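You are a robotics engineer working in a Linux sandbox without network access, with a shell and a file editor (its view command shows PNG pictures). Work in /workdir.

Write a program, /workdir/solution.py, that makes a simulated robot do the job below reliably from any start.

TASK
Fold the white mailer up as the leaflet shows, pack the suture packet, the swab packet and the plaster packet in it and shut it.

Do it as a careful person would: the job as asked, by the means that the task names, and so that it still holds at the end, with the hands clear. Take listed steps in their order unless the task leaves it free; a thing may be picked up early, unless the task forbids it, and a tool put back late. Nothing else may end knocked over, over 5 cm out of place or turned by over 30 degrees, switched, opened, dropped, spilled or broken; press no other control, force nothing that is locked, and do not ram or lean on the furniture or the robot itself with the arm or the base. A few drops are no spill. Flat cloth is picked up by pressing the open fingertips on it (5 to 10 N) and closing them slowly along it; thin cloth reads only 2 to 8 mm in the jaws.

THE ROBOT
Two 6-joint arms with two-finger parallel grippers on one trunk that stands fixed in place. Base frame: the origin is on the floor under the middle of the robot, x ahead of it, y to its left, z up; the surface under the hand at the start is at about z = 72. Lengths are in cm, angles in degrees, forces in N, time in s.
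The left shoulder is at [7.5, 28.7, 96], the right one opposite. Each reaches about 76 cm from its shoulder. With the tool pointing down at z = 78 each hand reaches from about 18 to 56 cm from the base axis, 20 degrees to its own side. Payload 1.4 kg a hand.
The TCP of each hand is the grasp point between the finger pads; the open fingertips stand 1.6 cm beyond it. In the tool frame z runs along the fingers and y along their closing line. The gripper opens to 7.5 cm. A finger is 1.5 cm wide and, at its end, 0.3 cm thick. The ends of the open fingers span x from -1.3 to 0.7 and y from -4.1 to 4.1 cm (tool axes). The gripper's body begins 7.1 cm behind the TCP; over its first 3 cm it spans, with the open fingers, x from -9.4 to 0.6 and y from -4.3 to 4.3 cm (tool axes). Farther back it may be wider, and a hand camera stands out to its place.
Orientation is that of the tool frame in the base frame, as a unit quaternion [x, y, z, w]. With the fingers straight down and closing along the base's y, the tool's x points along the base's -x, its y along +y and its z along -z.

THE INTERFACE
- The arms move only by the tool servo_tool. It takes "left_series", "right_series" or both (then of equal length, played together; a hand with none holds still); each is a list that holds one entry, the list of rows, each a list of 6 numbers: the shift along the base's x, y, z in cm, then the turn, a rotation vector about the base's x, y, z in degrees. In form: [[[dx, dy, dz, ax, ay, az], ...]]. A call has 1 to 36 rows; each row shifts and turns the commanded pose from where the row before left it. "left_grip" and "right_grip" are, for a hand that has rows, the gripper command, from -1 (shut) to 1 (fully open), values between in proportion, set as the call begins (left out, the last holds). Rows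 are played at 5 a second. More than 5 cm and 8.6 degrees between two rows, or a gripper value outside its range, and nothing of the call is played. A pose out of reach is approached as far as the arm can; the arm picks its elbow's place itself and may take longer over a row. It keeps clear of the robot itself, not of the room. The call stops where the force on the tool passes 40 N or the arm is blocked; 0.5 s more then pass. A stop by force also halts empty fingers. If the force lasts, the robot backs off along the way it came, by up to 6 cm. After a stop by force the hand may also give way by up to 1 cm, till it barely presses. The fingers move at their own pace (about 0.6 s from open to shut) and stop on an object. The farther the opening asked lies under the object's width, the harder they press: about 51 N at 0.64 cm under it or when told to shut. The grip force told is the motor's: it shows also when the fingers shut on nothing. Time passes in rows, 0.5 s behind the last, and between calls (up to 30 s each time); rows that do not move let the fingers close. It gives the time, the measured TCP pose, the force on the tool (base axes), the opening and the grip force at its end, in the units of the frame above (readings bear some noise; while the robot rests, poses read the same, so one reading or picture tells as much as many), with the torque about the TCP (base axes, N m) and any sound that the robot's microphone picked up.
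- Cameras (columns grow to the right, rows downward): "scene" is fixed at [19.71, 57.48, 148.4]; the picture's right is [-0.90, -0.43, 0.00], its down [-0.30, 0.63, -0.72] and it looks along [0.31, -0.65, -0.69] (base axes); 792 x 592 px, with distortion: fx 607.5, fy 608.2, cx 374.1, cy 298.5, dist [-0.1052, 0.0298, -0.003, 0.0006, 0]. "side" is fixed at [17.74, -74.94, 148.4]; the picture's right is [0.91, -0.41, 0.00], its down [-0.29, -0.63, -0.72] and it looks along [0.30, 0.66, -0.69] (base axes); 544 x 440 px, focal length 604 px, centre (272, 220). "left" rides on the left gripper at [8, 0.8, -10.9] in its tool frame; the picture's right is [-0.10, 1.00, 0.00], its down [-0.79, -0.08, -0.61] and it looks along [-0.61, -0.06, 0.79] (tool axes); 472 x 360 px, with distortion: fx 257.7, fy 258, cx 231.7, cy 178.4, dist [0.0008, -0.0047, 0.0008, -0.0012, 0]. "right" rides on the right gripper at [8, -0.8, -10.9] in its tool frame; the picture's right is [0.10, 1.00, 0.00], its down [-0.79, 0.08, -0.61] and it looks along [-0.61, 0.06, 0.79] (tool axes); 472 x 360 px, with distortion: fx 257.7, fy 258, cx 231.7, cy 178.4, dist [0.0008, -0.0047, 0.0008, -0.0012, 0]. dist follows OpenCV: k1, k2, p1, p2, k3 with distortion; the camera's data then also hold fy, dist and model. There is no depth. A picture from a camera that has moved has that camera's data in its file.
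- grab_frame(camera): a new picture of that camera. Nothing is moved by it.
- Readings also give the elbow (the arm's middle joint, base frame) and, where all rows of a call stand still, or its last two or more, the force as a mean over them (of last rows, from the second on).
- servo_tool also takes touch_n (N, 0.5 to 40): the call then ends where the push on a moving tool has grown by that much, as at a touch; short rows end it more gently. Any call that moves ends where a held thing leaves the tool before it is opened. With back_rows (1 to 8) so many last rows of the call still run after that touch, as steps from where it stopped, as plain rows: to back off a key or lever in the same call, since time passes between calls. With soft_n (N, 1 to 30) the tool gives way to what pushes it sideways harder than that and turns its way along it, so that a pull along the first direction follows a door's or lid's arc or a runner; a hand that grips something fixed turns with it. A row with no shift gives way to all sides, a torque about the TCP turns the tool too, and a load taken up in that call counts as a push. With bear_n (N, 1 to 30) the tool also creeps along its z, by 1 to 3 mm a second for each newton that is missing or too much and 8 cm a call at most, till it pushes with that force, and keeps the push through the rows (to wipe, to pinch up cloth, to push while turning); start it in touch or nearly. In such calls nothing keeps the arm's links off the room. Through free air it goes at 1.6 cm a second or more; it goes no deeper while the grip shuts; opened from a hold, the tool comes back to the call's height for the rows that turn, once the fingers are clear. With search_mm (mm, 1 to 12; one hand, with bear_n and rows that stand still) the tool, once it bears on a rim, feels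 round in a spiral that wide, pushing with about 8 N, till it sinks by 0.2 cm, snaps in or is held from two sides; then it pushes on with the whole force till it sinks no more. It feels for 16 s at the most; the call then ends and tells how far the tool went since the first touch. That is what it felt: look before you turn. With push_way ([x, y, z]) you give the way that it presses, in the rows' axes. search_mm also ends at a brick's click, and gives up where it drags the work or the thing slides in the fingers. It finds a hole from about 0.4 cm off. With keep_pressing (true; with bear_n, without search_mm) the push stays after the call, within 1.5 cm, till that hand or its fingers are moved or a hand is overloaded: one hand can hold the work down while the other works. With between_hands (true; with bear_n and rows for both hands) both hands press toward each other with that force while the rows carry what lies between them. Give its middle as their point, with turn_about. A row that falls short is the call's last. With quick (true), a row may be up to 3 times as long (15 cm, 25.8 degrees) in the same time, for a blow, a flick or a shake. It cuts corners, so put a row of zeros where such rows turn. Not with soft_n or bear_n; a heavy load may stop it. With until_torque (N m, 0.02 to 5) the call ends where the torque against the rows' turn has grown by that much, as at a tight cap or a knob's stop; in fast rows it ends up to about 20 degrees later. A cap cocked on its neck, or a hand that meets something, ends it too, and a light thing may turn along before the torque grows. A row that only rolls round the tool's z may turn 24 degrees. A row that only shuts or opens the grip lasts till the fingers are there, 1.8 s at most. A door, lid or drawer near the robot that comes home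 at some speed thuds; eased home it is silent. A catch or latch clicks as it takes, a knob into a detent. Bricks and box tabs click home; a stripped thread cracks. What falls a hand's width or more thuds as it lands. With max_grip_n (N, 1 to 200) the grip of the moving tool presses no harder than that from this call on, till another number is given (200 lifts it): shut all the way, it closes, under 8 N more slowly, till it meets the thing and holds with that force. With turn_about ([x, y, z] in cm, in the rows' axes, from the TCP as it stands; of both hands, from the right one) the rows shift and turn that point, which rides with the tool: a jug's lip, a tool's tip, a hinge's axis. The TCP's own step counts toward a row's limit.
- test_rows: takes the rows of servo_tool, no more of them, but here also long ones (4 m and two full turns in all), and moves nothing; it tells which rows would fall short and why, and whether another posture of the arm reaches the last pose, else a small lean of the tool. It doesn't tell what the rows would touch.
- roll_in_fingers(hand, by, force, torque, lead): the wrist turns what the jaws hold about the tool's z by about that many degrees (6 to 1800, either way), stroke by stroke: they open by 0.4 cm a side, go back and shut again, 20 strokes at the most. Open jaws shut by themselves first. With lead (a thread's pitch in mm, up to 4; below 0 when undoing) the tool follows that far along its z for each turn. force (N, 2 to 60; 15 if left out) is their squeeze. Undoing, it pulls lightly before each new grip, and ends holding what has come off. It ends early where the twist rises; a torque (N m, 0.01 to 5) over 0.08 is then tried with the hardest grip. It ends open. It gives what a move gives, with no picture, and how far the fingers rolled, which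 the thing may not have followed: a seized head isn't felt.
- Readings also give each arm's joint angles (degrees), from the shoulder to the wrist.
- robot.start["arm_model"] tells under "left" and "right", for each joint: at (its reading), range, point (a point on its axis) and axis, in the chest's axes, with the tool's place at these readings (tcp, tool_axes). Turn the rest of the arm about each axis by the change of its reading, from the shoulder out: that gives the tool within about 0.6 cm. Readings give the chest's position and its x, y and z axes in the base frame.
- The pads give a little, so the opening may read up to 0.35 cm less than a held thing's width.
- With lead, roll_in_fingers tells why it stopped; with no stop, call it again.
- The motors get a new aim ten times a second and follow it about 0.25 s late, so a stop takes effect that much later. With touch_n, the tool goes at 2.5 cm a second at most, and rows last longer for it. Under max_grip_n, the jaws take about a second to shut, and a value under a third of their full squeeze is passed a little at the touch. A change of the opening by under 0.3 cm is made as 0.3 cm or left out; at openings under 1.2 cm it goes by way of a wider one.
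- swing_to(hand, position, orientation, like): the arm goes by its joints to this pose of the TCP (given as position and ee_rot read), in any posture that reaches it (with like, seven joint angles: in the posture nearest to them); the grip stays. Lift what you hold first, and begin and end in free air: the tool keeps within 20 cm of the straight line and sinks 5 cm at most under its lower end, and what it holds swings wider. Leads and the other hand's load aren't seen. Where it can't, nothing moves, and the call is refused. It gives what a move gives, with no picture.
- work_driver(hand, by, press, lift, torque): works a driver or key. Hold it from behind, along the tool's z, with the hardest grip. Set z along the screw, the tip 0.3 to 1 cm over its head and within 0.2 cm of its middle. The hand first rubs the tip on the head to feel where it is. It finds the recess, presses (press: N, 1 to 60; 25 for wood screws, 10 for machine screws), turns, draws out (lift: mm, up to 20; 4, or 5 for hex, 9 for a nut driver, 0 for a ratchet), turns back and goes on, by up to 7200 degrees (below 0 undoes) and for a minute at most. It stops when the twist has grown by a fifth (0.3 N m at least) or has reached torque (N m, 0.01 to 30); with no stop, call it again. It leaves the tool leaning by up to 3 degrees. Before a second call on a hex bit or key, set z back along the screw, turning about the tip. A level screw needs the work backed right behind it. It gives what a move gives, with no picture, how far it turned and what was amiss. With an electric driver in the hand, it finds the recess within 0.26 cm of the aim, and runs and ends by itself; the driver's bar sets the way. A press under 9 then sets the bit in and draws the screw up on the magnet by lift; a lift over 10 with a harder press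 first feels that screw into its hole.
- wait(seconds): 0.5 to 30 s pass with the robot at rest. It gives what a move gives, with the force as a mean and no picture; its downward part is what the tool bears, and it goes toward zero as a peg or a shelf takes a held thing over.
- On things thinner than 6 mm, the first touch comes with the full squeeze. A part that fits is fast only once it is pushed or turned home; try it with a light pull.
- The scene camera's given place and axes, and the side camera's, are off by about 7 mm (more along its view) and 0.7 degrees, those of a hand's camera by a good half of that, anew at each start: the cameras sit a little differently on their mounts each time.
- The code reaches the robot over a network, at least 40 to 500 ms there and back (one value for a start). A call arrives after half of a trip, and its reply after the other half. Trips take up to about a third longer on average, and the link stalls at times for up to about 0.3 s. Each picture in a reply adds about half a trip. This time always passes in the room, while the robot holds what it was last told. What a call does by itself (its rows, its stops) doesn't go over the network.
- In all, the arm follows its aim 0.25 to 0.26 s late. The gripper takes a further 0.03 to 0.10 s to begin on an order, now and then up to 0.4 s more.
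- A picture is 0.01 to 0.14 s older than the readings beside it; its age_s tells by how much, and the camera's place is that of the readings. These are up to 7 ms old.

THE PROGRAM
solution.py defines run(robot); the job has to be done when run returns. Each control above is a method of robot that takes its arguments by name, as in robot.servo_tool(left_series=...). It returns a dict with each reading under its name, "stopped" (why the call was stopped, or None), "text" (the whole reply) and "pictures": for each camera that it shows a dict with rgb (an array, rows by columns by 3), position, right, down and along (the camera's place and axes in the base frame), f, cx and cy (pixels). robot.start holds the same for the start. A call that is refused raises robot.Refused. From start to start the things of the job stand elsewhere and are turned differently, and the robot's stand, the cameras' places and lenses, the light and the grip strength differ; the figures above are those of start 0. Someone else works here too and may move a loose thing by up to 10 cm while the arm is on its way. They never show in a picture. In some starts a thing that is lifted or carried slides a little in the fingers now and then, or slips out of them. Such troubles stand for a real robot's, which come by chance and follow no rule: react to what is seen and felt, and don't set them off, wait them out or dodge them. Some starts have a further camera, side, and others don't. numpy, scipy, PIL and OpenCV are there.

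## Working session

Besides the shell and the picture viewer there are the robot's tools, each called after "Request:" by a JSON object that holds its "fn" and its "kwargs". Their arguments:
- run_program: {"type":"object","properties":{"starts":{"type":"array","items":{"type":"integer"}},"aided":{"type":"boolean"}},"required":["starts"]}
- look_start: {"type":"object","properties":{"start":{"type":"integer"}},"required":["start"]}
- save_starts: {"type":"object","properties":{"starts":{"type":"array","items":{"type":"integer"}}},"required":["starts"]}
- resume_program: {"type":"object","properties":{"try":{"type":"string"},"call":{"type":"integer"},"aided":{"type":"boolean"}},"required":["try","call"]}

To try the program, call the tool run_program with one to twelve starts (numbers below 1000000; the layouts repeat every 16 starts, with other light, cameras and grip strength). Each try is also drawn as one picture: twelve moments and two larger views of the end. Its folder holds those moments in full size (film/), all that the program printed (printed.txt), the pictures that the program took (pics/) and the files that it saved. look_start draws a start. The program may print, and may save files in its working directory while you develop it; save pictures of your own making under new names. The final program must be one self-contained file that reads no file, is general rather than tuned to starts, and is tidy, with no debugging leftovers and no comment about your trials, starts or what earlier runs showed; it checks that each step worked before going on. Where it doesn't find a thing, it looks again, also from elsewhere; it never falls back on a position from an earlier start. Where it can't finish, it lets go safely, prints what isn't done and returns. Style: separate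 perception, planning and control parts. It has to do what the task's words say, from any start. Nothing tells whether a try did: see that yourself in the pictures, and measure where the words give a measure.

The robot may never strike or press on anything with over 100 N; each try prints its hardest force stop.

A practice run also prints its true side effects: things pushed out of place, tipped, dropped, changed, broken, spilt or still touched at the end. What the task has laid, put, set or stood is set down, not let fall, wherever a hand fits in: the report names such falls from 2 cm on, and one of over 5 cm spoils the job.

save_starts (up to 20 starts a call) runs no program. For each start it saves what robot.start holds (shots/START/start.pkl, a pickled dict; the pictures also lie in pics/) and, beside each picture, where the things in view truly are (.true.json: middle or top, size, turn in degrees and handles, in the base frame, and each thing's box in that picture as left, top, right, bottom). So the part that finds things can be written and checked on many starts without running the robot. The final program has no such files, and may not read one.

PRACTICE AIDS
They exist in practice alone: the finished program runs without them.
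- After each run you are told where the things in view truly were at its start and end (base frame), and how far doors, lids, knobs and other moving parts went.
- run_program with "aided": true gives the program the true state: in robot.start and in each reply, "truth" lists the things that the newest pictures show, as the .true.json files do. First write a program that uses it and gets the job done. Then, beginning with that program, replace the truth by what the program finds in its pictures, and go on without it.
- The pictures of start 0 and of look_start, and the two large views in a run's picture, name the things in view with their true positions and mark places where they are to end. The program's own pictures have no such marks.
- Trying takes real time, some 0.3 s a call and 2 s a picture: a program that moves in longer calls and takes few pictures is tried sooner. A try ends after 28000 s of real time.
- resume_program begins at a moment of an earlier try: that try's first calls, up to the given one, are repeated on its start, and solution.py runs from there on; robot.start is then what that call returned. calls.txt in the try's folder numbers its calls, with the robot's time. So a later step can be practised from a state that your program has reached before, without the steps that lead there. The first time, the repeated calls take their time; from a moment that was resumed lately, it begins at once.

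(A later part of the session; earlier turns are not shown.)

```bash
cd /workdir; ls; wc -l src/*; cat src/70_job.py
```

```text
build.py
dev
pics
runs
shots
solution.py
src
start0
tmp
tools_mosaic.py
    76 src/00_head.py
   134 src/10_model.py
   163 src/20_arm.py
   267 src/30_see.py
   151 src/33_track.py
   133 src/35_table.py
   387 src/40_plan.py
   198 src/50_ctl.py
   470 src/60_moves.py
   390 src/70_job.py
  2369 total
# ======================================================================================
# The job
# ======================================================================================

SIDE_PIN = (0, 18, CARD), posture(90, 38), 22, OPEN     # on a side wall that still lies flat
FLOOR_PIN = (-1, 3.6, CARD), posture(90, 30, 8), 15
STEEP_PIN = (0, 4.2, CARD), posture(90, 13), 15         # clear of a side wall that is half raised
LIGHT_PIN = *FLOOR_PIN[:2], 12                          # leaves room under the force limit for the jolts of locking
SQUARE = np.array([88, 87.3])       # front and back wall: if they lean farther out, their ears bar a side wall


class Job(Moves):
    def __init__(self, robot):
        super().__init__(robot)
        self.station = None     # the pose (x, y, yaw) in which the mailer is worked on
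        self.bare = None        # the cells of the table's map on which a packet may be put
        self.packets = {packet.name: packet for packet in PACKETS}      # those outside the box
        self.put_aside = set()  # names of packets
        self.doubts = dict.fromkeys(SIDES, 3)       # goes that a side wall gets while its tabs aren't heard to click
        self.other_dips = cycle((0, -1, 1))         # so that a pinch that fails isn't repeated just so
        self.stirred = {}       # creases that were worked on since the last survey, and their likely folds

    def fold(self, name):
        return self.mailer.folds[name]

    def do(self):
        self.achieve("finding the blank", lambda: self.station is not None, self.get_bearings)
        for side in SIDES:
            self.work("creasing an inner wall", lambda: self.mailer.bend(side) > 15, self.crease_inner_wall, side,
                      tries=5)
        self.work("raising the front wall", lambda: self.fold(FRONT) > 72, self.raise_front_wall)
        self.work("raising the back wall", lambda: self.fold(BACK) > 70, self.raise_back_wall, tries=5)
        self.station[0] = max(self.station[0], LEAST_X)
        for side in SIDES:
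            self.work("folding the ears in", lambda: not self.open_ears(side), self.fold_ears, side)
        for side in (RIGHT, LEFT):
            self.work("locking a side wall", lambda: self.is_seated(side), self.lock_side_wall, side, tries=6)
        self.station[1] = 0
        for name in list(self.packets):
            self.work(f"packing the {name}", lambda: name not in self.packets, self.pack, name, tries=6)
        self.achieve("shutting the lid", self.is_shut, self.shut)

    def achieve(self, what, done, step, *arguments, tries=4):
        """Repeats a step till its result is seen."""
        for _ in range(tries):
            if done():
                return
            try:
                step(*arguments)
            except Trouble as trouble:
                print(f"{what}: {trouble}")
                self.recover()
        if not done():
            raise GiveUp(what)

    def work(self, what, done, step, *arguments, tries=4):
        """The same for a step that needs the mailer at the work place."""
        def in_place():
            self.lay_straight()
            step(*arguments)

        self.achieve(what, done, in_place, tries=tries)

    def recover(self):
        if self.station is not None:
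            self.back_off(*SIDES)
            try:
                self.survey(*SIDES)
            except Trouble as trouble:
                raise GiveUp("finding the mailer again") from trouble

    # ---- Looking

    def get_bearings(self):
        """Finds the blank, calibrates the arms and cameras on it, and chooses the work place."""
        crew = self.crew
        crew.swing(*map(parked, SIDES), openings=dict.fromkeys(SIDES, OPEN))
        blank = self.search_blank()
        views = [self.look_from(*calibration_looks(blank, side), parked(side)) for side in SIDES]
        self.mailer = calibrate_arms([crew.hands[side].arm for side in SIDES], views, blank)
        if self.mailer is None:
            raise Trouble("the hands' cameras disagree about the blank")
        for name in crew.fixed_cameras:
            view = crew.look(name)
            aim_roughly(view, self.mailer, 3.2)
            if fit_edges([view], self.mailer, (8, 5, 3, 3), camera=(1, 1)).support.sum() > 100:
                crew.fixed_poses[name] = view.position, view.axes
        views = self.look_over_table()
        round_packets = cells_under([packet.corners() for packet in self.known_packets()], 3)
        self.bare = bare_table(views, self.mailer) | round_packets
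        edge = max(table_edge(view, self.mailer, self.known_packets()) for view in views)
        self.bare &= MAP_X > edge + 1
        self.station = work_place(self.bare, self.mailer, edge)
        self.stand_by(*SIDES)
        self.survey(*SIDES)

    def search_blank(self):
        fits = [find_blank(self.crew.look(name)) for name in self.crew.fixed_cameras]
        if max(fit.support.sum() for fit in fits) < 120:
            fits += [find_blank(view) for side in SIDES for view in self.look_from(*table_looks(side))]
        best = max(fits, key=lambda fit: fit.support.sum())
        if best.support.sum() < 60:
            raise Trouble("the blank is not in sight")
        return best.mailer

    def look_over_table(self):
        """Notes where the packets are that can be seen from afar; gives the hands' views."""
        views = [view for side in SIDES for view in self.look_from(*table_looks(side))]
        fixed = [self.crew.look(name) for name in self.crew.fixed_poses]
        for name, packet in self.packets.items():
            found, _ = min((find_packet(view, packet) for view in views + fixed), key=lambda match: match[1])
            self.packets[name] = found or replace(packet, x=np.nan)
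        return views

    def survey(self, *sides):
        """Measures the mailer's place and folds with the cameras of these hands, which stand by."""
        views = [self.crew.look(side) for side in sides]
        fit = track_mailer(views, self.mailer, self.stirred)
        if fit.share < 0.62 and len(sides) > 1:
            views += self.look_from(*(second_look(facing_robot(self.mailer), side) for side in sides))
            self.stand_by(*sides)
            fit = track_mailer(views, self.mailer, self.stirred)
        if fit.share < 0.5:
            raise Trouble("the mailer is not seen clearly")
        self.mailer, self.stirred = fit.mailer, {}

    # ---- The packets

    def known_packets(self):
        return [packet for packet in self.packets.values() if not np.isnan(packet.x)]

    def reach_for(self, name):
        """Brings a hand over a packet, till its camera shows the packet where it was expected. Gives the grasp."""
        for _ in range(6):
            if np.isnan(self.packets[name].x):
                self.look_over_table()
            packet = self.packets[name]
            if np.isnan(packet.x):
                raise Trouble(f"the {name} is not in sight")
            side = LEFT if packet.y > 0 else RIGHT
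            arm = self.crew.hands[side].arm
            grasp = packet_grasp(arm, side, packet, self.mailer)
            if grasp is None:
                self.packets[name] = replace(packet, x=np.nan)
                self.packets[name] = self.rake(side, packet)
                continue
            for height in (0, 9):
                found, misfit = find_packet(*self.look_from(raised(backed(grasp[0], 9), height)), packet)
                if found:
                    break
            self.packets[name] = found or replace(packet, x=np.nan)
            if found and np.hypot(found.x - packet.x, found.y - packet.y) < (1.5 if misfit < 0.3 else 0.7):
                if abs(wrapped(found.yaw - packet.yaw, 180)) < 12:
                    return moved_along(grasp[0], packet, found), grasp[1]
        raise Trouble(f"the {name} can't be reached")

    @contextmanager
    def carrying(self, name):
        """Holds a packet; if the way fails with the packet still in the fingers, it is put back."""
        grasp, pitch = self.reach_for(name)
        packet = self.packets[name]
        try:
            self.take_packet(packet, grasp)
            yield grasp, pitch
        except Trouble:
            if abs(self.crew.hands[grasp.side].opening - packet.width) < 0.8:
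                self.crew.swing(raised(grasp, 9))
                self.set_down(packet, grasp)
            raise

    def move_aside(self, name, needed):
        with self.carrying(name) as (grasp, pitch):
            side, packet = grasp.side, self.packets[name]
            others = [other for other in self.known_packets() if other.name != name]
            spot = packet_spot(self.crew.hands[side].arm, side, packet, pitch, needed, others, self.bare)
            self.set_down(packet, laid_down(side, spot, pitch))
            self.packets[name] = spot
            self.put_aside.add(name)
        self.crew.swing(parked(side))

    def pack(self, name):
        side, level = LEFT, CARD + PACKET_HEIGHT * (len(PACKETS) - len(self.packets))
        try:
            with self.carrying(name) as (grasp, pitch):
                side = grasp.side
                self.crew.follow(replace(raised(grasp, 9), pace=2))
                self.put_in(side, replace(self.packets[name], level=level), pitch)
        except Trouble as trouble:
            print(f"packing the {name}: {trouble}")
            self.recover()
        if shows_inside(self.look_inside(side), self.mailer, replace(self.packets[name], level=level)):
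            del self.packets[name]
        self.stand_by(*SIDES)
        self.survey(*SIDES)

    # ---- The work place

    def is_in_place(self):
        """The side walls are locked in a narrower range of places than the rest of the work needs."""
        x, y, yaw = self.mailer.pose - self.station
        slack = 1.7 if all(map(self.is_seated, SIDES)) else 1
        near = -1 < x < 1.6 * slack and abs(y) < 2.5 * slack and abs(wrapped(yaw)) < 5.5 * slack
        return near and self.fold(FRONT) > 55

    def lay_straight(self):
        self.achieve("laying the mailer straight", self.is_in_place, self.put_in_place, tries=24)

    def put_in_place(self):
        """One step toward the work place: the way is cleared, the front wall raised, and the mailer slid by that."""
        needed = needed_room(self.mailer, self.station)
        in_the_way = [name for name in self.packets if self.is_in_the_way(name, needed)]
        for name in in_the_way:
            self.achieve(f"moving the {name} aside", lambda: not self.is_in_the_way(name, needed),
                         self.move_aside, name, needed)
        if not in_the_way:
            arms = {side: hand.arm for side, hand in self.crew.hands.items()}
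            if self.fold(FRONT) > 55:
                way, arrived = slide_by_front_wall(arms, self.mailer, self.station)
                self.make_room_for(way[0].side)
                self.slide(way, arrived)
            elif pinch := front_wall_pinch(arms, self.mailer):
                self.make_room_for(pinch.side)
                self.stirred[FRONT] = 23 if self.fold(FRONT) < 15 else 80
                self.pinch_fold(replace(pinch, dip=pinch.dip + next(self.other_dips)), self.fold(FRONT))
            else:
                side = LEFT if self.mailer.y > 0 else RIGHT
                self.make_room_for(side)
                self.drag(side, shift_into_reach(arms, self.mailer, self.station))
        self.stand_by(*SIDES)
        self.survey(*SIDES)

    def make_room_for(self, side):
        self.crew.swing(out_of_the_way(-side))

    def is_in_the_way(self, name, needed):
        packet = self.packets[name]
        return np.isnan(packet.x) or lies_in(packet, core(needed) if name in self.put_aside else needed)

    # ---- Folding

    def crease_inner_wall(self, side):
        """While the wall lies flat: bends it up a little, so that a finger gets under it later."""
        self.stirred[part(side, "inner wall")] = 22
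        pinch = Pinch(side, (0, 16.3), 180, 1, 6.2, pitch=(5, 10), most_inset=0.6, bite=12)
        self.pinch_fold(pinch, self.mailer.bend(side))
        self.survey(side)

    def push(self, side, way, name, likely):
        self.stirred[name] = likely
        self.push_along(*way(self.place(side)))
        self.survey(side)

    def raise_front_wall(self):
        with self.pinned(RIGHT, *SIDE_PIN):
            self.push(LEFT, front_wall_way, FRONT, 80)

    def raise_back_wall(self):
        with self.pinned(RIGHT, *SIDE_PIN):
            if self.fold(BACK) < 8:
                self.stirred[BACK] = 15
                self.pinch_fold(Pinch(LEFT, (HALF_DEPTH, 10.8), 90, 1, 6.0, tilt=42), self.fold(BACK))
                self.survey(LEFT)
            if self.fold(BACK) >= 8:
                self.push(LEFT, back_wall_way, BACK, 78)
        self.survey(*SIDES)

    def lies_flat(self, side):
        return self.fold(part(side, "outer wall")) < 19

    def open_ears(self, side):
        return [name for name in ("front ear", "back ear") if self.fold(part(side, name)) < 66]

    def fold_ears(self, side):
        with self.pinned(-side, *(SIDE_PIN if self.lies_flat(-side) else FLOOR_PIN)):
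            for name in self.open_ears(side):
                if name == "front ear":
                    self.stirred[FRONT] = 68      # the push leans the wall out
                    self.push(side, front_ear_way, part(side, name), 86)
                else:
                    self.push(side, back_ear_way, part(side, name), 78)
        self.survey(*SIDES)

    def draw_walls_square(self, side):
        """Has a hand hold the front and back walls upright by its side's ears. Lifts it again if that fails."""
        ears, outer = [part(side, "front ear"), part(side, "back ear")], part(-side, "outer wall")
        self.pin(-side, *STEEP_PIN)
        if not (hold_ears := self.draw_front_wall(side)):
            self.lift_off_ears(side)
        self.unpin(-side)
        if hold_ears:
            wall, opening = 84, EAR_SPAN
            self.push_along(*back_wall_upright_way(self.place(-side), min(self.fold(BACK) - 5, 55)),
                            meanwhile=partial(hold_ears, wall, opening))
            for _ in range(5):
                self.stirred.update({FRONT: 87, BACK: 87, outer: self.fold(outer), **dict.fromkeys(ears, 82)})
                self.survey(-side)
                short = np.maximum(SQUARE - [self.fold(FRONT), self.fold(BACK)], 0)
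                if short.max() < 2.2:
                    return True
                if short.max() > 9 or opening < 4.5:
                    break
                short = np.minimum(short, 7)
                wall, opening = wall + short[0], opening - 0.107 * short.sum()
                hold_ears(wall, opening)
            self.lift_off_ears(side)
        self.stirred.update({FRONT: 74, BACK: 68, **dict.fromkeys(ears, 76)})
        self.survey(-side)
        return False

    @contextmanager
    def walls_square(self, side):
        self.come_over_ears(side)
        with self.holding(side, self.let_go_of_ears):
            if not any(self.draw_walls_square(side) for _ in range(3)):
                raise Trouble("the walls don't come square")
            yield

    def raise_side_wall(self, side):
        outer, inner = part(side, "outer wall"), part(side, "inner wall")
        with self.pinned(-side, *FLOOR_PIN):
            self.stirred.update({outer: 32, inner: self.fold(inner)})
            self.lift_side_wall(side)
        self.survey(*SIDES)

    def is_seated(self, side):
        return self.mailer.is_locked(side) and self.doubts[side] <= 0

    def lock_side_wall(self, side):
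        outer, top, inner = (part(side, name) for name in ("outer wall", "wall top", "inner wall"))
        for other in filter(self.lies_flat, SIDES):
            self.work("folding the ears in", lambda: not self.open_ears(other), self.fold_ears, other)
        self.work("raising a side wall", lambda: not self.lies_flat(side), self.raise_side_wall, side)
        with self.pinned(-side, *LIGHT_PIN) if self.mailer.is_locked(-side) else self.walls_square(-side):
            locked = {outer: 90, top: 90, inner: 90}
            self.stirred.update(locked)
            self.roll_side_wall(side)
            self.doubts[side] -= 1
            if self.seat_side_wall(side):
                self.mailer, self.stirred, self.doubts[side] = self.mailer.with_folds(locked), {}, 0
            self.stand_by(side)
        self.stirred.update({FRONT: 84, BACK: 84})
        self.survey(*SIDES)

    # ---- Shutting

    def is_shut(self):
        """The lid stays level only with its tuck flap inside."""
        return self.fold(BACK) + self.fold(LID) > 172

    def fold_wing(self, side):
        self.hold_lid(-side)
        self.stirred.update({LID: self.fold(LID), part(side, "lid wing"): 94})
        with self.holding(-side, lambda holder: self.let_go_of_lid(holder, self.fold(TUCK))):
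            self.push_along(*wing_way(self.place(side)))
        self.survey(*SIDES)

    def fold_tuck_flap(self):
        self.pin_side_wall(RIGHT)
        with self.holding(RIGHT, self.let_go_of_side_wall):
            self.hold_lid(LEFT)
            self.stirred.update({LID: 15, TUCK: 54})
            self.bend_tuck_flap(LEFT)
        self.survey(*SIDES)

    def shut(self):
        if self.fold(LID) < 55:
            self.lay_straight()
            for side in SIDES:
                self.work("folding a wing in", lambda: self.fold(part(side, "lid wing")) > 86, self.fold_wing, side)
            self.work("folding the tuck flap", lambda: self.fold(TUCK) > 40, self.fold_tuck_flap)
            self.stirred.update({LID: 91, TUCK: 90})
            self.pin_side_wall(RIGHT)
            with self.holding(RIGHT, self.let_go_of_side_wall):
                self.lower_lid(LEFT)
        else:
            self.stirred[LID] = 91
            self.come_onto_lid(LEFT)
        self.press_lid_home(LEFT)
        self.survey(*SIDES)


def run(robot):
    job = Job(robot)
    try:
        job.do()
        print("The mailer is folded, packed and shut.")
    except GiveUp as step:
        print(f"Not done: {step}, and what comes after it.")
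    with suppress(Trouble):
        job.crew.swing(*map(parked, SIDES), openings=dict.fromkeys(SIDES, OPEN))
```

```bash
cd /workdir; cat src/60_moves.py
```

```text
# ======================================================================================
# Control: the moves of the hands on the mailer and the packets
# ======================================================================================

SIDE_WALL_U = -1.5      # where the fingers work on a side wall, clear of the standing lid
LID_V = -1.5            # ... and on the lid
LID_PITCH = 35          # of a hand at the standing lid, which is near the end of its reach
ROLLING = 3.2           # the opening of fingers that roll a side wall over


class Moves:
    def __init__(self, robot):
        self.crew = Crew(robot)
        self.mailer, self.pins = None, {}

    def place(self, side):
        return Place(self.mailer, side)

    def pinch_fold(self, pinch, now):
        """Rolls up a flap that is folded by `now`, without pulling on the rest of the blank."""
        crew, side, root = self.crew, pinch.side, pinch.root(now)
        hand, dip = crew.hands[side], pinch.dip if now < 5 else -1

        def pressing(share, opening, force=24, pace=STEADY, dip=0):
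            return hand.eased(pinch.waypoint(self.mailer, root, share, opening, force, pace, dip), 10.5 - share)

        first = pressing(0, OPEN, 0, SLOW, dip)
        crew.swing(raised(first, 8), openings={side: OPEN})
        crew.approach(raised(first, 1.5))
        crew.follow(first, replace(first, push=24 * DOWN))
        root[:2] = self.place(side).local(hand.point(first.at))[:2]
        crew.follow(pressing(0, OPEN - 0.6, pace=0.1, dip=dip), openings={side: 0},
                    max_grip_n=pinch.bite if now < 5 else 9, rest=3)
        if now < 20:
            crew.follow(pressing(0.5, hand.opening - 0.3), pressing(1, hand.opening - 0.8, 16))
        else:
            for share in (0.17, 0.33, 0.5, 0.67, 0.83, 1, 1, 1, 1, 1):
                narrower = max(hand.opening - 0.9, 0)
                crew.follow(pressing(share, max(hand.opening - 0.5, 0), 24 - 8 * share),
                            openings={side: narrower}, max_grip_n=12)
        for share, force in ((0.9, 5), (0.7, 2), (0.4, 0)):
            wider = min(hand.opening + 2, OPEN)
            crew.follow(pressing(share, wider, force, 2), openings={side: wider}, max_grip_n=200)
            root += 0.3 * pinch.inward
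        crew.follow(raised(pressing(0.2, OPEN, 0), 1.5), raised(pressing(0.1, OPEN, 0, 2), 9), openings={side: OPEN})
        self.stand_by(side)

    def stand_by(self, *sides):
        mailer = facing_robot(self.mailer, 8)
        self.crew.swing(*(standby(Place(mailer, side)) for side in sides), openings=dict.fromkeys(sides, OPEN))

    def pin(self, side, point, turn, force=20, opening=0):
        """Holds the mailer down with the fingertips."""
        crew, at = self.crew, self.place(side)
        goal = at(point, turn, SLOW, at=lowest(turn))
        crew.swing(raised(goal, 12), openings={side: opening})
        crew.approach(replace(raised(goal, 1.5), pace=STEADY))
        crew.follow(goal, replace(goal, push=force * DOWN))
        self.pins[side] = point, turn, goal.at, force

    def unpin(self, side):
        _, turn, corner, _ = self.pins.pop(side)
        at = self.place(side)
        goal = at(at.local(self.crew.hands[side].point(corner)), turn, SLOW, at=corner)
        self.crew.follow(goal, raised(goal, 1.5), replace(raised(goal, 12), pace=FAST))
        self.stand_by(side)

    @contextmanager
    def holding(self, side, let_go):
        """While one hand holds, the other works. After trouble, that one backs off before the first lets go."""
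        try:
            yield
        except Trouble:
            self.back_off(-side)
            raise
        finally:
            let_go(side)

    def pinned(self, side, *how):
        self.pin(side, *how)
        return self.holding(side, self.unpin)

    def push_along(self, there, back, meanwhile=lambda: None):
        side = there[0].side
        self.crew.swing(there[0], openings={side: 0})
        self.crew.follow(*there, rest=4)
        meanwhile()
        self.crew.follow(*back)
        self.stand_by(side)

    def drag(self, side, shift):
        """Presses the fingertips on the middle of the flat blank and draws it along the table."""
        turn = posture(145)
        self.pin(side, MIDDLE, rotation([0, 0, -side * self.mailer.yaw]) @ turn, 10, OPEN)
        first = Waypoint(side, self.crew.hands[side].point(lowest(turn)), self.crew.hands[side].pose()[1],
                         9 * DOWN + 3 * unit(shift), lowest(turn), 0.8)
        last = replace(first, point=first.point + shift)
        self.mailer = self.mailer.moved_to(*self.mailer.pose + 0.8 * shift)
        self.crew.follow(first, last, replace(last, push=3 * DOWN))
        self.unpin(side)

    def look_from(self, *poses):
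        """The views of the hands' cameras from these poses."""
        views = []
        for goal in poses:
            self.crew.swing(goal, openings={goal.side: OPEN})
            views.append(self.crew.look(goal.side))
        return views

    def come_over_ears(self, side):
        at = self.place(side)
        self.crew.swing(at((-4, 19, 16), posture(180, 10, -30)), at((-2, 14, 11), EDGES_DOWN), openings={side: OPEN})

    def draw_front_wall(self, side):
        """Presses the edge of one finger on the front ear and draws the front wall upright by it.

        Gives a move that lays both fingers on the ears, or None if the finger has slipped off.
        """
        crew, at, hand, folds = self.crew, self.place(side), self.crew.hands[side], self.mailer.folds
        stages = np.linspace((folds[FRONT], folds[part(side, "front ear")]), (84, 84), 4)
        first, *way = (on_front_ear(at, *stage) for stage in stages)
        crew.approach(replace(first, point=first.point + at.axes @ [-1, 0, 2.2], pace=STEADY), raised(first, 1),
                      openings={side: EAR_SPAN}, max_grip_n=200)
        crew.follow(replace(first, push=at.axes @ [1.5, 0, 0]), replace(first, push=at.axes @ [3, 0, -8]))
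        higher = np.clip(hand.point(first.at)[2] - first.point[2], -0.5, 0.5)
        if (hand.point(first.at) - first.point) @ at.axes[:, 0] < -0.9:
            return None
        pushes = [3, 0, -11], [2, 0, -14], [0, 0, -14]
        crew.follow(*(replace(raised(goal, higher), push=at.axes @ push) for goal, push in zip(way, pushes)))
        off = hand.point(first.at) - raised(way[-1], higher).point

        def hold_ears(wall, opening):
            goal = raised(on_both_ears(at, wall, opening), higher)
            crew.follow(replace(goal, push=19 * DOWN), openings={side: opening}, max_grip_n=15)

        return hold_ears if off[2] > -0.7 and abs(off @ at.axes[:, 0]) < 1.4 else None

    def lift_off_ears(self, side):
        at, hand = self.place(side), self.crew.hands[side]
        goal = at(at.local(hand.point(EDGE)), EDGES_DOWN, SLOW, at=EDGE)
        self.crew.follow(goal, replace(raised(goal, max(TABLE_Z + 9 - goal.point[2], 0)), pace=0.7))

    def let_go_of_ears(self, side):
        at = self.place(side)
        self.lift_off_ears(side)
        self.crew.follow(at((-2, 14, 11), EDGES_DOWN, 2))
        self.crew.swing(at((-4, 19, 16), posture(180, 10, -30)))
        self.stand_by(side)

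    def lift_side_wall(self, side):
        """Takes the inner wall by its faces and lifts it, which raises the outer wall."""
        crew, at = self.crew, self.place(side)
        outer, top, inner = (part(side, name) for name in ("outer wall", "wall top", "inner wall"))
        now, bent = self.mailer.folds[outer], self.mailer.bend(side)

        def at_wall(rise, bend, lever, gap=0.0, opening=0.0, pace=STEADY):
            turn = posture(180, 28, max(rise + bend, np.interp(lever, (4.5, 5.2, 8), (35, 45, 50))) - 90)
            point = at.behind(inner, (SIDE_WALL_U, 16.3 + lever), gap, {outer: rise, top: 0, inner: bend})
            return at(np.maximum(point, [-np.inf, -np.inf, 0.7]), turn, pace, at=fingertip(turn, -1, opening))

        bend = max(bent, 35 - now)
        first = at_wall(now, bent, 8, 1.35, 3.2)
        crew.swing(raised(first, 6), openings={side: 3.2})
        crew.approach(raised(first, 1.5))
        crew.follow(first, at_wall(now, bent, 5.2, 1.2, 3.2),
                    at_wall(now, bend, 4.5, 0, 3.2), at_wall(now, bend, 2.5, 0, 3.2))
        crew.follow(at_wall(now + 12, bend, 2.5, opening=0.3), openings={side: 0}, max_grip_n=12, rest=3)
        if crew.hands[side].opening < 0.1:
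            raise Trouble("the inner wall is not between the fingers")
        most = np.clip(105 - bent, 50, 72)
        rises = steps(min(now + 20, most), most, 10)
        bends = np.minimum(np.interp(rises, (15, most), (bend, max(bent, 20))), 112 - rises)
        crew.follow(*(at_wall(*stage, 2.5, opening=0.3) for stage in zip(rises, bends)))
        crew.follow(at_wall(40, max(bent, 15), 3.5, 0.5, 4), openings={side: 4}, max_grip_n=200)
        crew.follow(at_wall(40, max(bent, 15), 9, 1.5, 4, 2))
        self.stand_by(side)

    def astride(self, side, v, z, force=0, pace=0.7):
        """Waypoint of fingers on both sides of a side wall."""
        return self.place(side)((SIDE_WALL_U, v, z), posture(180, 28), pace, force * DOWN)

    def on_outer_wall(self, side, v, z, lean, inward=0, down=0, pace=0.5, opening=ROLLING):
        """Waypoint of the lower one of two leaning fingers; the upper one reaches over the wall's top."""
        turn = posture(180, 28, -lean)
        return self.place(side)((SIDE_WALL_U, v, z), turn, pace, (0, -inward, -down), fingertip(turn, -1, opening))

    def roll_side_wall(self, side):
        """Pushes the outer wall upright and begins to roll the inner wall over the ears."""
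        crew, at, leaning = self.crew, self.place(side), posture(180, 28, -58)
        outer, inner = part(side, "outer wall"), part(side, "inner wall")

        def behind(name, v, rise, finger, opening):
            point = at.behind(name, (SIDE_WALL_U, v), 0.1, {outer: rise, inner: max(self.mailer.folds[inner], 20)})
            return at(point, leaning, at=fingertip(leaning, finger, opening))

        if self.mailer.bend(side) > 80:
            now = self.mailer.folds[outer]
            up = [behind(outer, 14.5, rise, -1, ROLLING) for rise in steps(now, max(now, 80), 15)]
            outside = replace(up[0], point=up[0].point + at.axes @ [0, 2.5, 0.5], pace=2)
            crew.swing(backed(outside, 5), openings={side: ROLLING})
            crew.approach(outside)
        else:
            up = [behind(inner, 18.5, rise, 1, ROLLING) for rise in (60, 75, 80)]
            outside = at((SIDE_WALL_U, 23.6, 1.2), posture(180, 28, -35))  # the front ear may hold the wall down flat
            crew.swing(raised(outside, 10), openings={side: 0})
            crew.approach(replace(raised(outside, 1.5), pace=2))
            crew.follow(outside, at((SIDE_WALL_U, 20.6, 1.1), posture(180, 28, -46)),
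                        at((SIDE_WALL_U, 18.2, 1.6), leaning),
                        *(behind(inner, 18.5, rise, 1, 0) for rise in (28, 45, 52)))
        crew.follow(*up, self.on_outer_wall(side, 9.4, 5.2, 58, 2), openings={side: ROLLING}, rest=2, max_grip_n=200)

    def press_ridge(self, side, home, inward):
        """The upper finger presses on the wall's narrow top, so that its crease gives and not only the inner wall's.

        The hand rights itself as it presses, which makes the inner wall help. With too little push `inward` the outer
        wall leans out, and the finger comes to rest on the ears.
        """
        crew, on_ridge = self.crew, self.on_outer_wall(side, 9.6, 3.6, 58, inward, 12)
        crew.follow(self.on_outer_wall(side, 9.6, 4.5, 58, inward, 6), on_ridge)
        _, v, z = self.place(side).local(crew.hands[side].point(on_ridge.at))
        for lean, opening, lower, force in ((58, ROLLING, 0.4, 28), (50, 2.7, 0.1, 27), (42, 2.2, -0.1, 26)):
            with suppress(FellShort):
                crew.follow(self.on_outer_wall(side, v, z - lower, lean, inward, force, opening=opening),
                            openings={side: opening})
            if crew.clicks >= home:
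                break
            if crew.hands[side].point(on_ridge.at)[2] < TABLE_Z + 1.5:
                raise Trouble("the fingers have slipped off the side wall")
        crew.follow(self.on_outer_wall(side, 9.5, 3.4, lean - 3, 0, 6, 2, opening))
        crew.follow(self.on_outer_wall(side, 9.6, 3, 25, 0, 2, STEADY), openings={side: ROLLING})

    def stroke_side_wall(self, side, opening, home):
        """Squeezes the two layers of a side wall together and slides down them, which draws the tabs into their slots.

        So light a squeeze comes out differently each time, and is taken anew till the fingers can slide with it.
        """
        crew, hand = self.crew, self.crew.hands[side]
        crew.follow(self.astride(side, 8.7, 1.6), openings={side: 2})
        for _ in range(5):
            crew.follow(self.astride(side, 9, 1.6), openings={side: 1.5})
            crew.grip(side, opening)
            if crew.clicks >= home:
                return
            if 7 < hand.squeeze < 18:
                break
            opening -= 0.04 * (hand.squeeze <= 7)
        if hand.squeeze < 2 and hand.opening < 0.7:
            raise Trouble("the side wall is not between the fingers")
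        with suppress(FellShort):
            crew.follow(hand.eased(self.astride(side, 9, 1.3, min(2 * hand.squeeze, 30)), 11.3), rest=3)
        crew.follow(self.astride(side, 9, hand.point()[2] - TABLE_Z, 5))

    def seat_side_wall(self, side):
        """Works on a rolled side wall till its tabs click home. Tells whether both did."""
        crew, home = self.crew, self.crew.clicks + 2
        sprung_back = {part(side, "outer wall"): 51, part(side, "wall top"): 42, part(side, "inner wall"): 66}
        for attempt in range(3):
            with suppress(FellShort):       # card that snaps through may jolt a hand to a stop
                if attempt:
                    crew.follow(self.astride(side, 8.4, 2.2), openings={side: ROLLING})
                    crew.follow(self.on_outer_wall(side, 9.6, 3.4, 25, 1, pace=STEADY),
                                self.on_outer_wall(side, 9.4, 5, 58, 2, pace=STEADY))
                self.press_ridge(side, home, inward=2 + 2 * attempt)
                self.mailer = self.mailer.with_folds(sprung_back)
                crew.follow(self.astride(side, 8.2, 1.6))
                for opening in (0.79, 0.76):
                    if crew.clicks < home:
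                        self.stroke_side_wall(side, opening, home)
            if crew.clicks >= home:
                break
        for opening, v in ((3.5, 8.7), (5.5, 8.5), (OPEN, 8.5)):
            with suppress(FellShort):
                crew.follow(self.astride(side, v, 2.8), openings={side: opening})
        crew.follow(self.astride(side, 8.5, 7), self.astride(side, 9, 11), self.astride(side, 14, 14, pace=FAST))
        return crew.clicks >= home

    def slide(self, way, arrived):
        """Takes the standing front wall between the fingers and slides the mailer along by it."""
        crew, first, last = self.crew, way[0], way[-1]
        crew.swing(raised(first, 8), openings={first.side: 5})
        crew.approach(replace(backed(first, 4), pace=2), first)
        if not 0.1 < crew.grip(first.side, 0, 25) < 1:
            raise Trouble("the front wall is not between the fingers")
        self.mailer = arrived
        crew.follow(*(raised(goal, 0.2) for goal in way), last)
        crew.grip(first.side, 5, rest=2)
        crew.follow(backed(last, 4), replace(raised(last, 8), pace=FAST))

    def check_hold(self, side, packet):
        if abs(self.crew.hands[side].opening - packet.width) > 0.8:
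            raise Trouble(f"the {packet.name} is not in the fingers")

    def take_packet(self, packet, grasp):
        crew = self.crew
        crew.approach(replace(backed(grasp, 3), pace=2))
        crew.follow(grasp)
        crew.grip(grasp.side, 0, 10)
        self.check_hold(grasp.side, packet)
        crew.follow(raised(grasp, 4))
        self.check_hold(grasp.side, packet)

    def set_down(self, packet, goal):
        crew = self.crew
        crew.approach(replace(raised(goal, 4), pace=2))
        self.check_hold(goal.side, packet)
        crew.follow(goal)
        crew.grip(goal.side, OPEN, 10, rest=2)
        crew.follow(raised(goal, 3), replace(backed(goal, 9), pace=2))

    def rake(self, side, packet):
        """Draws a packet that is too far off toward the hand's shoulder."""
        x, y, _ = [packet.x, packet.y, 0] - self.crew.hands[side].arm.points[0]
        at, turn = Place(Mailer(packet.x, packet.y, np.degrees(np.arctan2(y, x))), side), posture(90, 0, 47)
        far = max(at.local(corner)[0] for corner in packet.corners())
        behind, near = at((min(far + 1.5, 69 - np.hypot(x, y)), 0, 0.8), turn), at((far - 10, 0, 0.8), turn)
        self.crew.swing(raised(near, 9), openings={side: 0})
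        self.crew.approach(raised(behind, 3))
        self.crew.follow(behind, near, raised(near, 9))
        x, y, _ = at((-9, 0, 0), turn).point
        return replace(packet, x=x, y=y)

    def put_in(self, side, packet, pitch):
        """Lays the packet that a hand holds into the box, at its level."""
        crew, at, turn = self.crew, self.place(side), posture(90, max(pitch, -5), 17)
        above = at((-1, 0.5, 11), turn, 2, at=PADS)
        crew.swing(at((-3, 27, 11), turn, at=PADS))
        self.check_hold(side, packet)
        crew.approach(above)
        self.check_hold(side, packet)
        crew.follow(at((1.5 - 0.2 * packet.level, 0.5, 1.9 + packet.level), turn, at=PADS))
        crew.grip(side, packet.width + 0.8, 10, rest=2)
        crew.follow(replace(above, pace=STEADY))

    def look_inside(self, side):
        crew, at, turn = self.crew, self.place(side), posture(90, 13, 15)
        crew.follow(at((-1.5, 0.5, 12), turn, 2, at=PADS), openings={side: 5.5}, max_grip_n=200)
        view = crew.look(side)
        crew.follow(at((-3, 16, 14), turn, FAST, at=PADS))
        return view

    def on_tuck_flap(self, side, fold, lid=None, gap=0.0, v=2, push=(0, 0, 0), pace=STEADY):
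        """Waypoint of fingers that hold the tuck flap from above, if it and the lid were folded so."""
        at, folds = self.place(side), self.mailer.folds
        lid = folds[LID] if lid is None else lid
        point = at.behind(TUCK, (23.7 + gap, v), -CARD / 2, {TUCK: fold, LID: lid})
        return at(point, posture(90, LID_PITCH, folds[BACK] + lid + fold - 90), pace, push)

    def hold_lid(self, side):
        """Comes to the tuck flap from the side, edge on, and grips it."""
        crew, now = self.crew, self.mailer.folds[TUCK]
        crew.swing(self.place(side)((0, 19, 22), posture(90, LID_PITCH)), self.on_tuck_flap(side, now, gap=2, v=15),
                   openings={side: 5})
        crew.approach(self.on_tuck_flap(side, now, gap=2, v=11.5))
        hold = self.on_tuck_flap(side, now)
        crew.follow(self.on_tuck_flap(side, now, gap=2, v=4, pace=1.5), hold)
        if crew.grip(side, 0, 40) < 0.1:
            raise Trouble("the tuck flap is not between the fingers")
        if (crew.hands[side].point() - hold.point) @ hold.turn[:, 2] > 1:
            raise Trouble("the fingers have sunk to the tuck flap's crease")
        crew.follow(replace(hold, push=8 * DOWN))

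    def let_go_of_lid(self, side, fold, lid=None):
        crew = self.crew
        crew.follow(self.on_tuck_flap(side, fold, lid))
        crew.grip(side, 4.5, rest=2)
        crew.follow(self.on_tuck_flap(side, fold, lid, 2.5, 3), self.on_tuck_flap(side, fold, lid, 2.5, 16, pace=2))
        crew.swing(self.place(side)((-2, 19, 21), posture(90, LID_PITCH)))
        self.stand_by(side)

    def bend_tuck_flap(self, side):
        """With the tuck flap in the fingers: folds it, then eases the lid's stiff crease by leaning the lid forward."""
        now, lid = self.mailer.folds[TUCK], self.mailer.folds[LID]
        self.crew.follow(*(self.on_tuck_flap(side, fold, np.interp(fold, (40, 120), (lid, -28)),
                                             push=np.interp(fold, (30, 60), (8, 2)) * DOWN)
                           for fold in [*steps(now, 120, 10), 90, 65]))
        self.crew.follow(*(self.on_tuck_flap(side, 58 - 0.6 * fold, max(fold, lid), push=(-onward, 0, -4))
                           for fold, onward in ((0, 0), (10, 3), (20, 3), (30, 2), (38, 1))))
        self.let_go_of_lid(side, 56, max(16, lid))

    def on_side_wall(self, side, point, opening, push=(0, 0, 0), pace=SLOW):
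        """Waypoint of the upper one of two leaning fingers."""
        turn = posture(180, 28, -50)
        return self.place(side)(point, turn, pace, push, fingertip(turn, 1, opening))

    def pin_side_wall(self, side):
        """Holds the box down with one fingertip on top of a side wall; the other one finds the wall's outer face."""
        crew, top = self.crew, np.array([1, 8.7, HEIGHT + CARD])
        crew.swing(self.on_side_wall(side, top + [0, 6, 5], 1.2), openings={side: 1.2})
        crew.approach(self.on_side_wall(side, top + [0, 1.2, 0.5], 1.2, pace=STEADY))
        crew.follow(self.on_side_wall(side, top, 1.2), self.on_side_wall(side, top, 1.2, (0, -1, -16)))

    def let_go_of_side_wall(self, side):
        """The wall is wedged between the fingers, so they stop pressing before they open, and open before they rise."""
        crew = self.crew
        top = self.place(side).local(crew.hands[side].point(self.on_side_wall(side, np.zeros(3), 1.2).at))
        for opening, height, force in ((1.2, 0, 2), (2.7, 0.3, 0), (4.2, 0.5, 0)):
            crew.follow(self.on_side_wall(side, top + [0, 0, height], opening, force * DOWN, STEADY),
                        openings={side: opening})
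        crew.follow(*(self.on_side_wall(side, top + shift, 4.2, pace=pace)
                      for shift, pace in (([0, 0.6, 1.2], SLOW), ([0, 2.5, 3], STEADY), ([0, 7, 5], FAST))))
        self.stand_by(side)

    def on_lid(self, side, lid, lean, opening, gap=0.0, force=3):
        """Waypoint of the rear finger on the lid, if that leant by `lid` from the upright."""
        at, turn = self.place(side), posture(90, LID_PITCH, lean)
        point = at.behind(LID, (17.5, LID_V), gap, {LID: lid + 90 - self.mailer.folds[BACK]})
        return at(point, turn, 0.6, force * DOWN, fingertip(turn, -1, opening))

    def lower_lid(self, side, radius=9.55):
        """One finger keeps the tuck flap bent enough to pass the front wall while the other brings the lid down."""
        crew, at, hand = self.crew, self.place(side), self.crew.hands[side]
        back = self.mailer.folds[BACK] - 90
        now, bent = back + self.mailer.folds[LID], self.mailer.folds[TUCK]
        hinge = at.behind(LID, (11.72, LID_V), -CARD / 2, {})

        def polar(which):
            u, _, z = at.local(hand.point(fingertip(hand.pose()[1], which, hand.opening) * [1, side, 1])) - hinge
            return np.hypot(u, z), np.degrees(np.arctan2(-u, z))

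        turn, widest = posture(90, LID_PITCH), 5.8
        over = [at(at.behind(TUCK, (26.4, LID_V), 0, {TUCK: fold, LID: now - back + 0.15 * (fold - bent)}), turn, 0.6,
                   rotation([0, -30, 0]) @ [0, 0, -2], fingertip(turn, 1, widest)) for fold in steps(bent, 108, 12)]
        first = replace(over[0], push=np.zeros(3))
        crew.swing(replace(first, point=first.point + at.axes @ [0, 12, 2.5]), openings={side: widest})
        crew.approach(replace(raised(first, 2), pace=2))
        crew.follow(first, *over[1:])
        inward, onward = 2.3, 1.5
        for angles in ((52, 60, 68, 75, 81, 85, 85), (75, 70, 70, 81, 85, 85)):
            for angle in angles:
                turn, about_hinge = posture(90, LID_PITCH, np.clip(angle - 66, 0, 14)), rotation([0, -angle, 0])
                opening = max(hand.opening - 0.4, 4.4)
                crew.follow(at(hinge + about_hinge @ [0, 0, radius], turn, 0.7, about_hinge @ [-onward, 0, -inward],
                               fingertip(turn, 1, opening)), openings={side: opening})
                distance, reached = polar(1)
                inward = np.clip(inward + 1.2 * (distance - radius) - 0.15, -1, 4.5)
                onward = np.clip(onward + 0.3 * (angle - reached), 0, 7)
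            if polar(-1)[1] > 61:
                break
            radius, inward, onward = radius - 0.5, inward + 0.5, 1.5
        else:
            raise Trouble("the lid does not come down")
        crew.follow(self.on_lid(side, 71, 14, 5.4, force=6), openings={side: 5.4})
        crew.follow(self.on_lid(side, 74, 3, 6, force=6), self.on_lid(side, 78, 0, 7, force=6), openings={side: 7})

    def come_onto_lid(self, side):
        goal = self.on_lid(side, self.mailer.folds[BACK] + self.mailer.folds[LID] - 90, 0, 7, force=0)
        self.crew.swing(raised(goal, 8), openings={side: 7})
        self.crew.follow(goal)

    def press_lid_home(self, side):
        shut = self.on_lid(side, 90, 0, 7)
        self.crew.follow(shut, replace(shut, push=12 * DOWN), rest=3)
        self.crew.follow(shut, self.on_lid(side, 90, 0, 7, 2, 0), replace(self.on_lid(side, 90, 0, 7, 10, 0), pace=2))
        self.stand_by(side)

    def back_off(self, *sides):
        """Lets go of whatever these hands hold or press, and takes them up and out of the way."""
        for side in sides:
            hand = self.crew.hands[side]
            hand.forget_plan()
            here = Waypoint(side, hand.point(), hand.pose()[1], np.zeros(3), TIP, STEADY)
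            clear = backed(here, 4)
            clear = replace(raised(clear, max(TABLE_Z + 14 - clear.point[2], 0)), pace=2)
            opening = min(hand.opening + 2.5, OPEN)
            for goal in (here, backed(here, 4), clear) if here.point[2] < TABLE_Z + 16 else ():
                with suppress(Trouble):
                    self.crew.follow(goal, openings={side: opening}, max_grip_n=200)
        for side in sorted(sides, key=lambda side: -side * self.crew.hands[side].point()[1]):
            with suppress(Trouble):
                self.stand_by(side)
```

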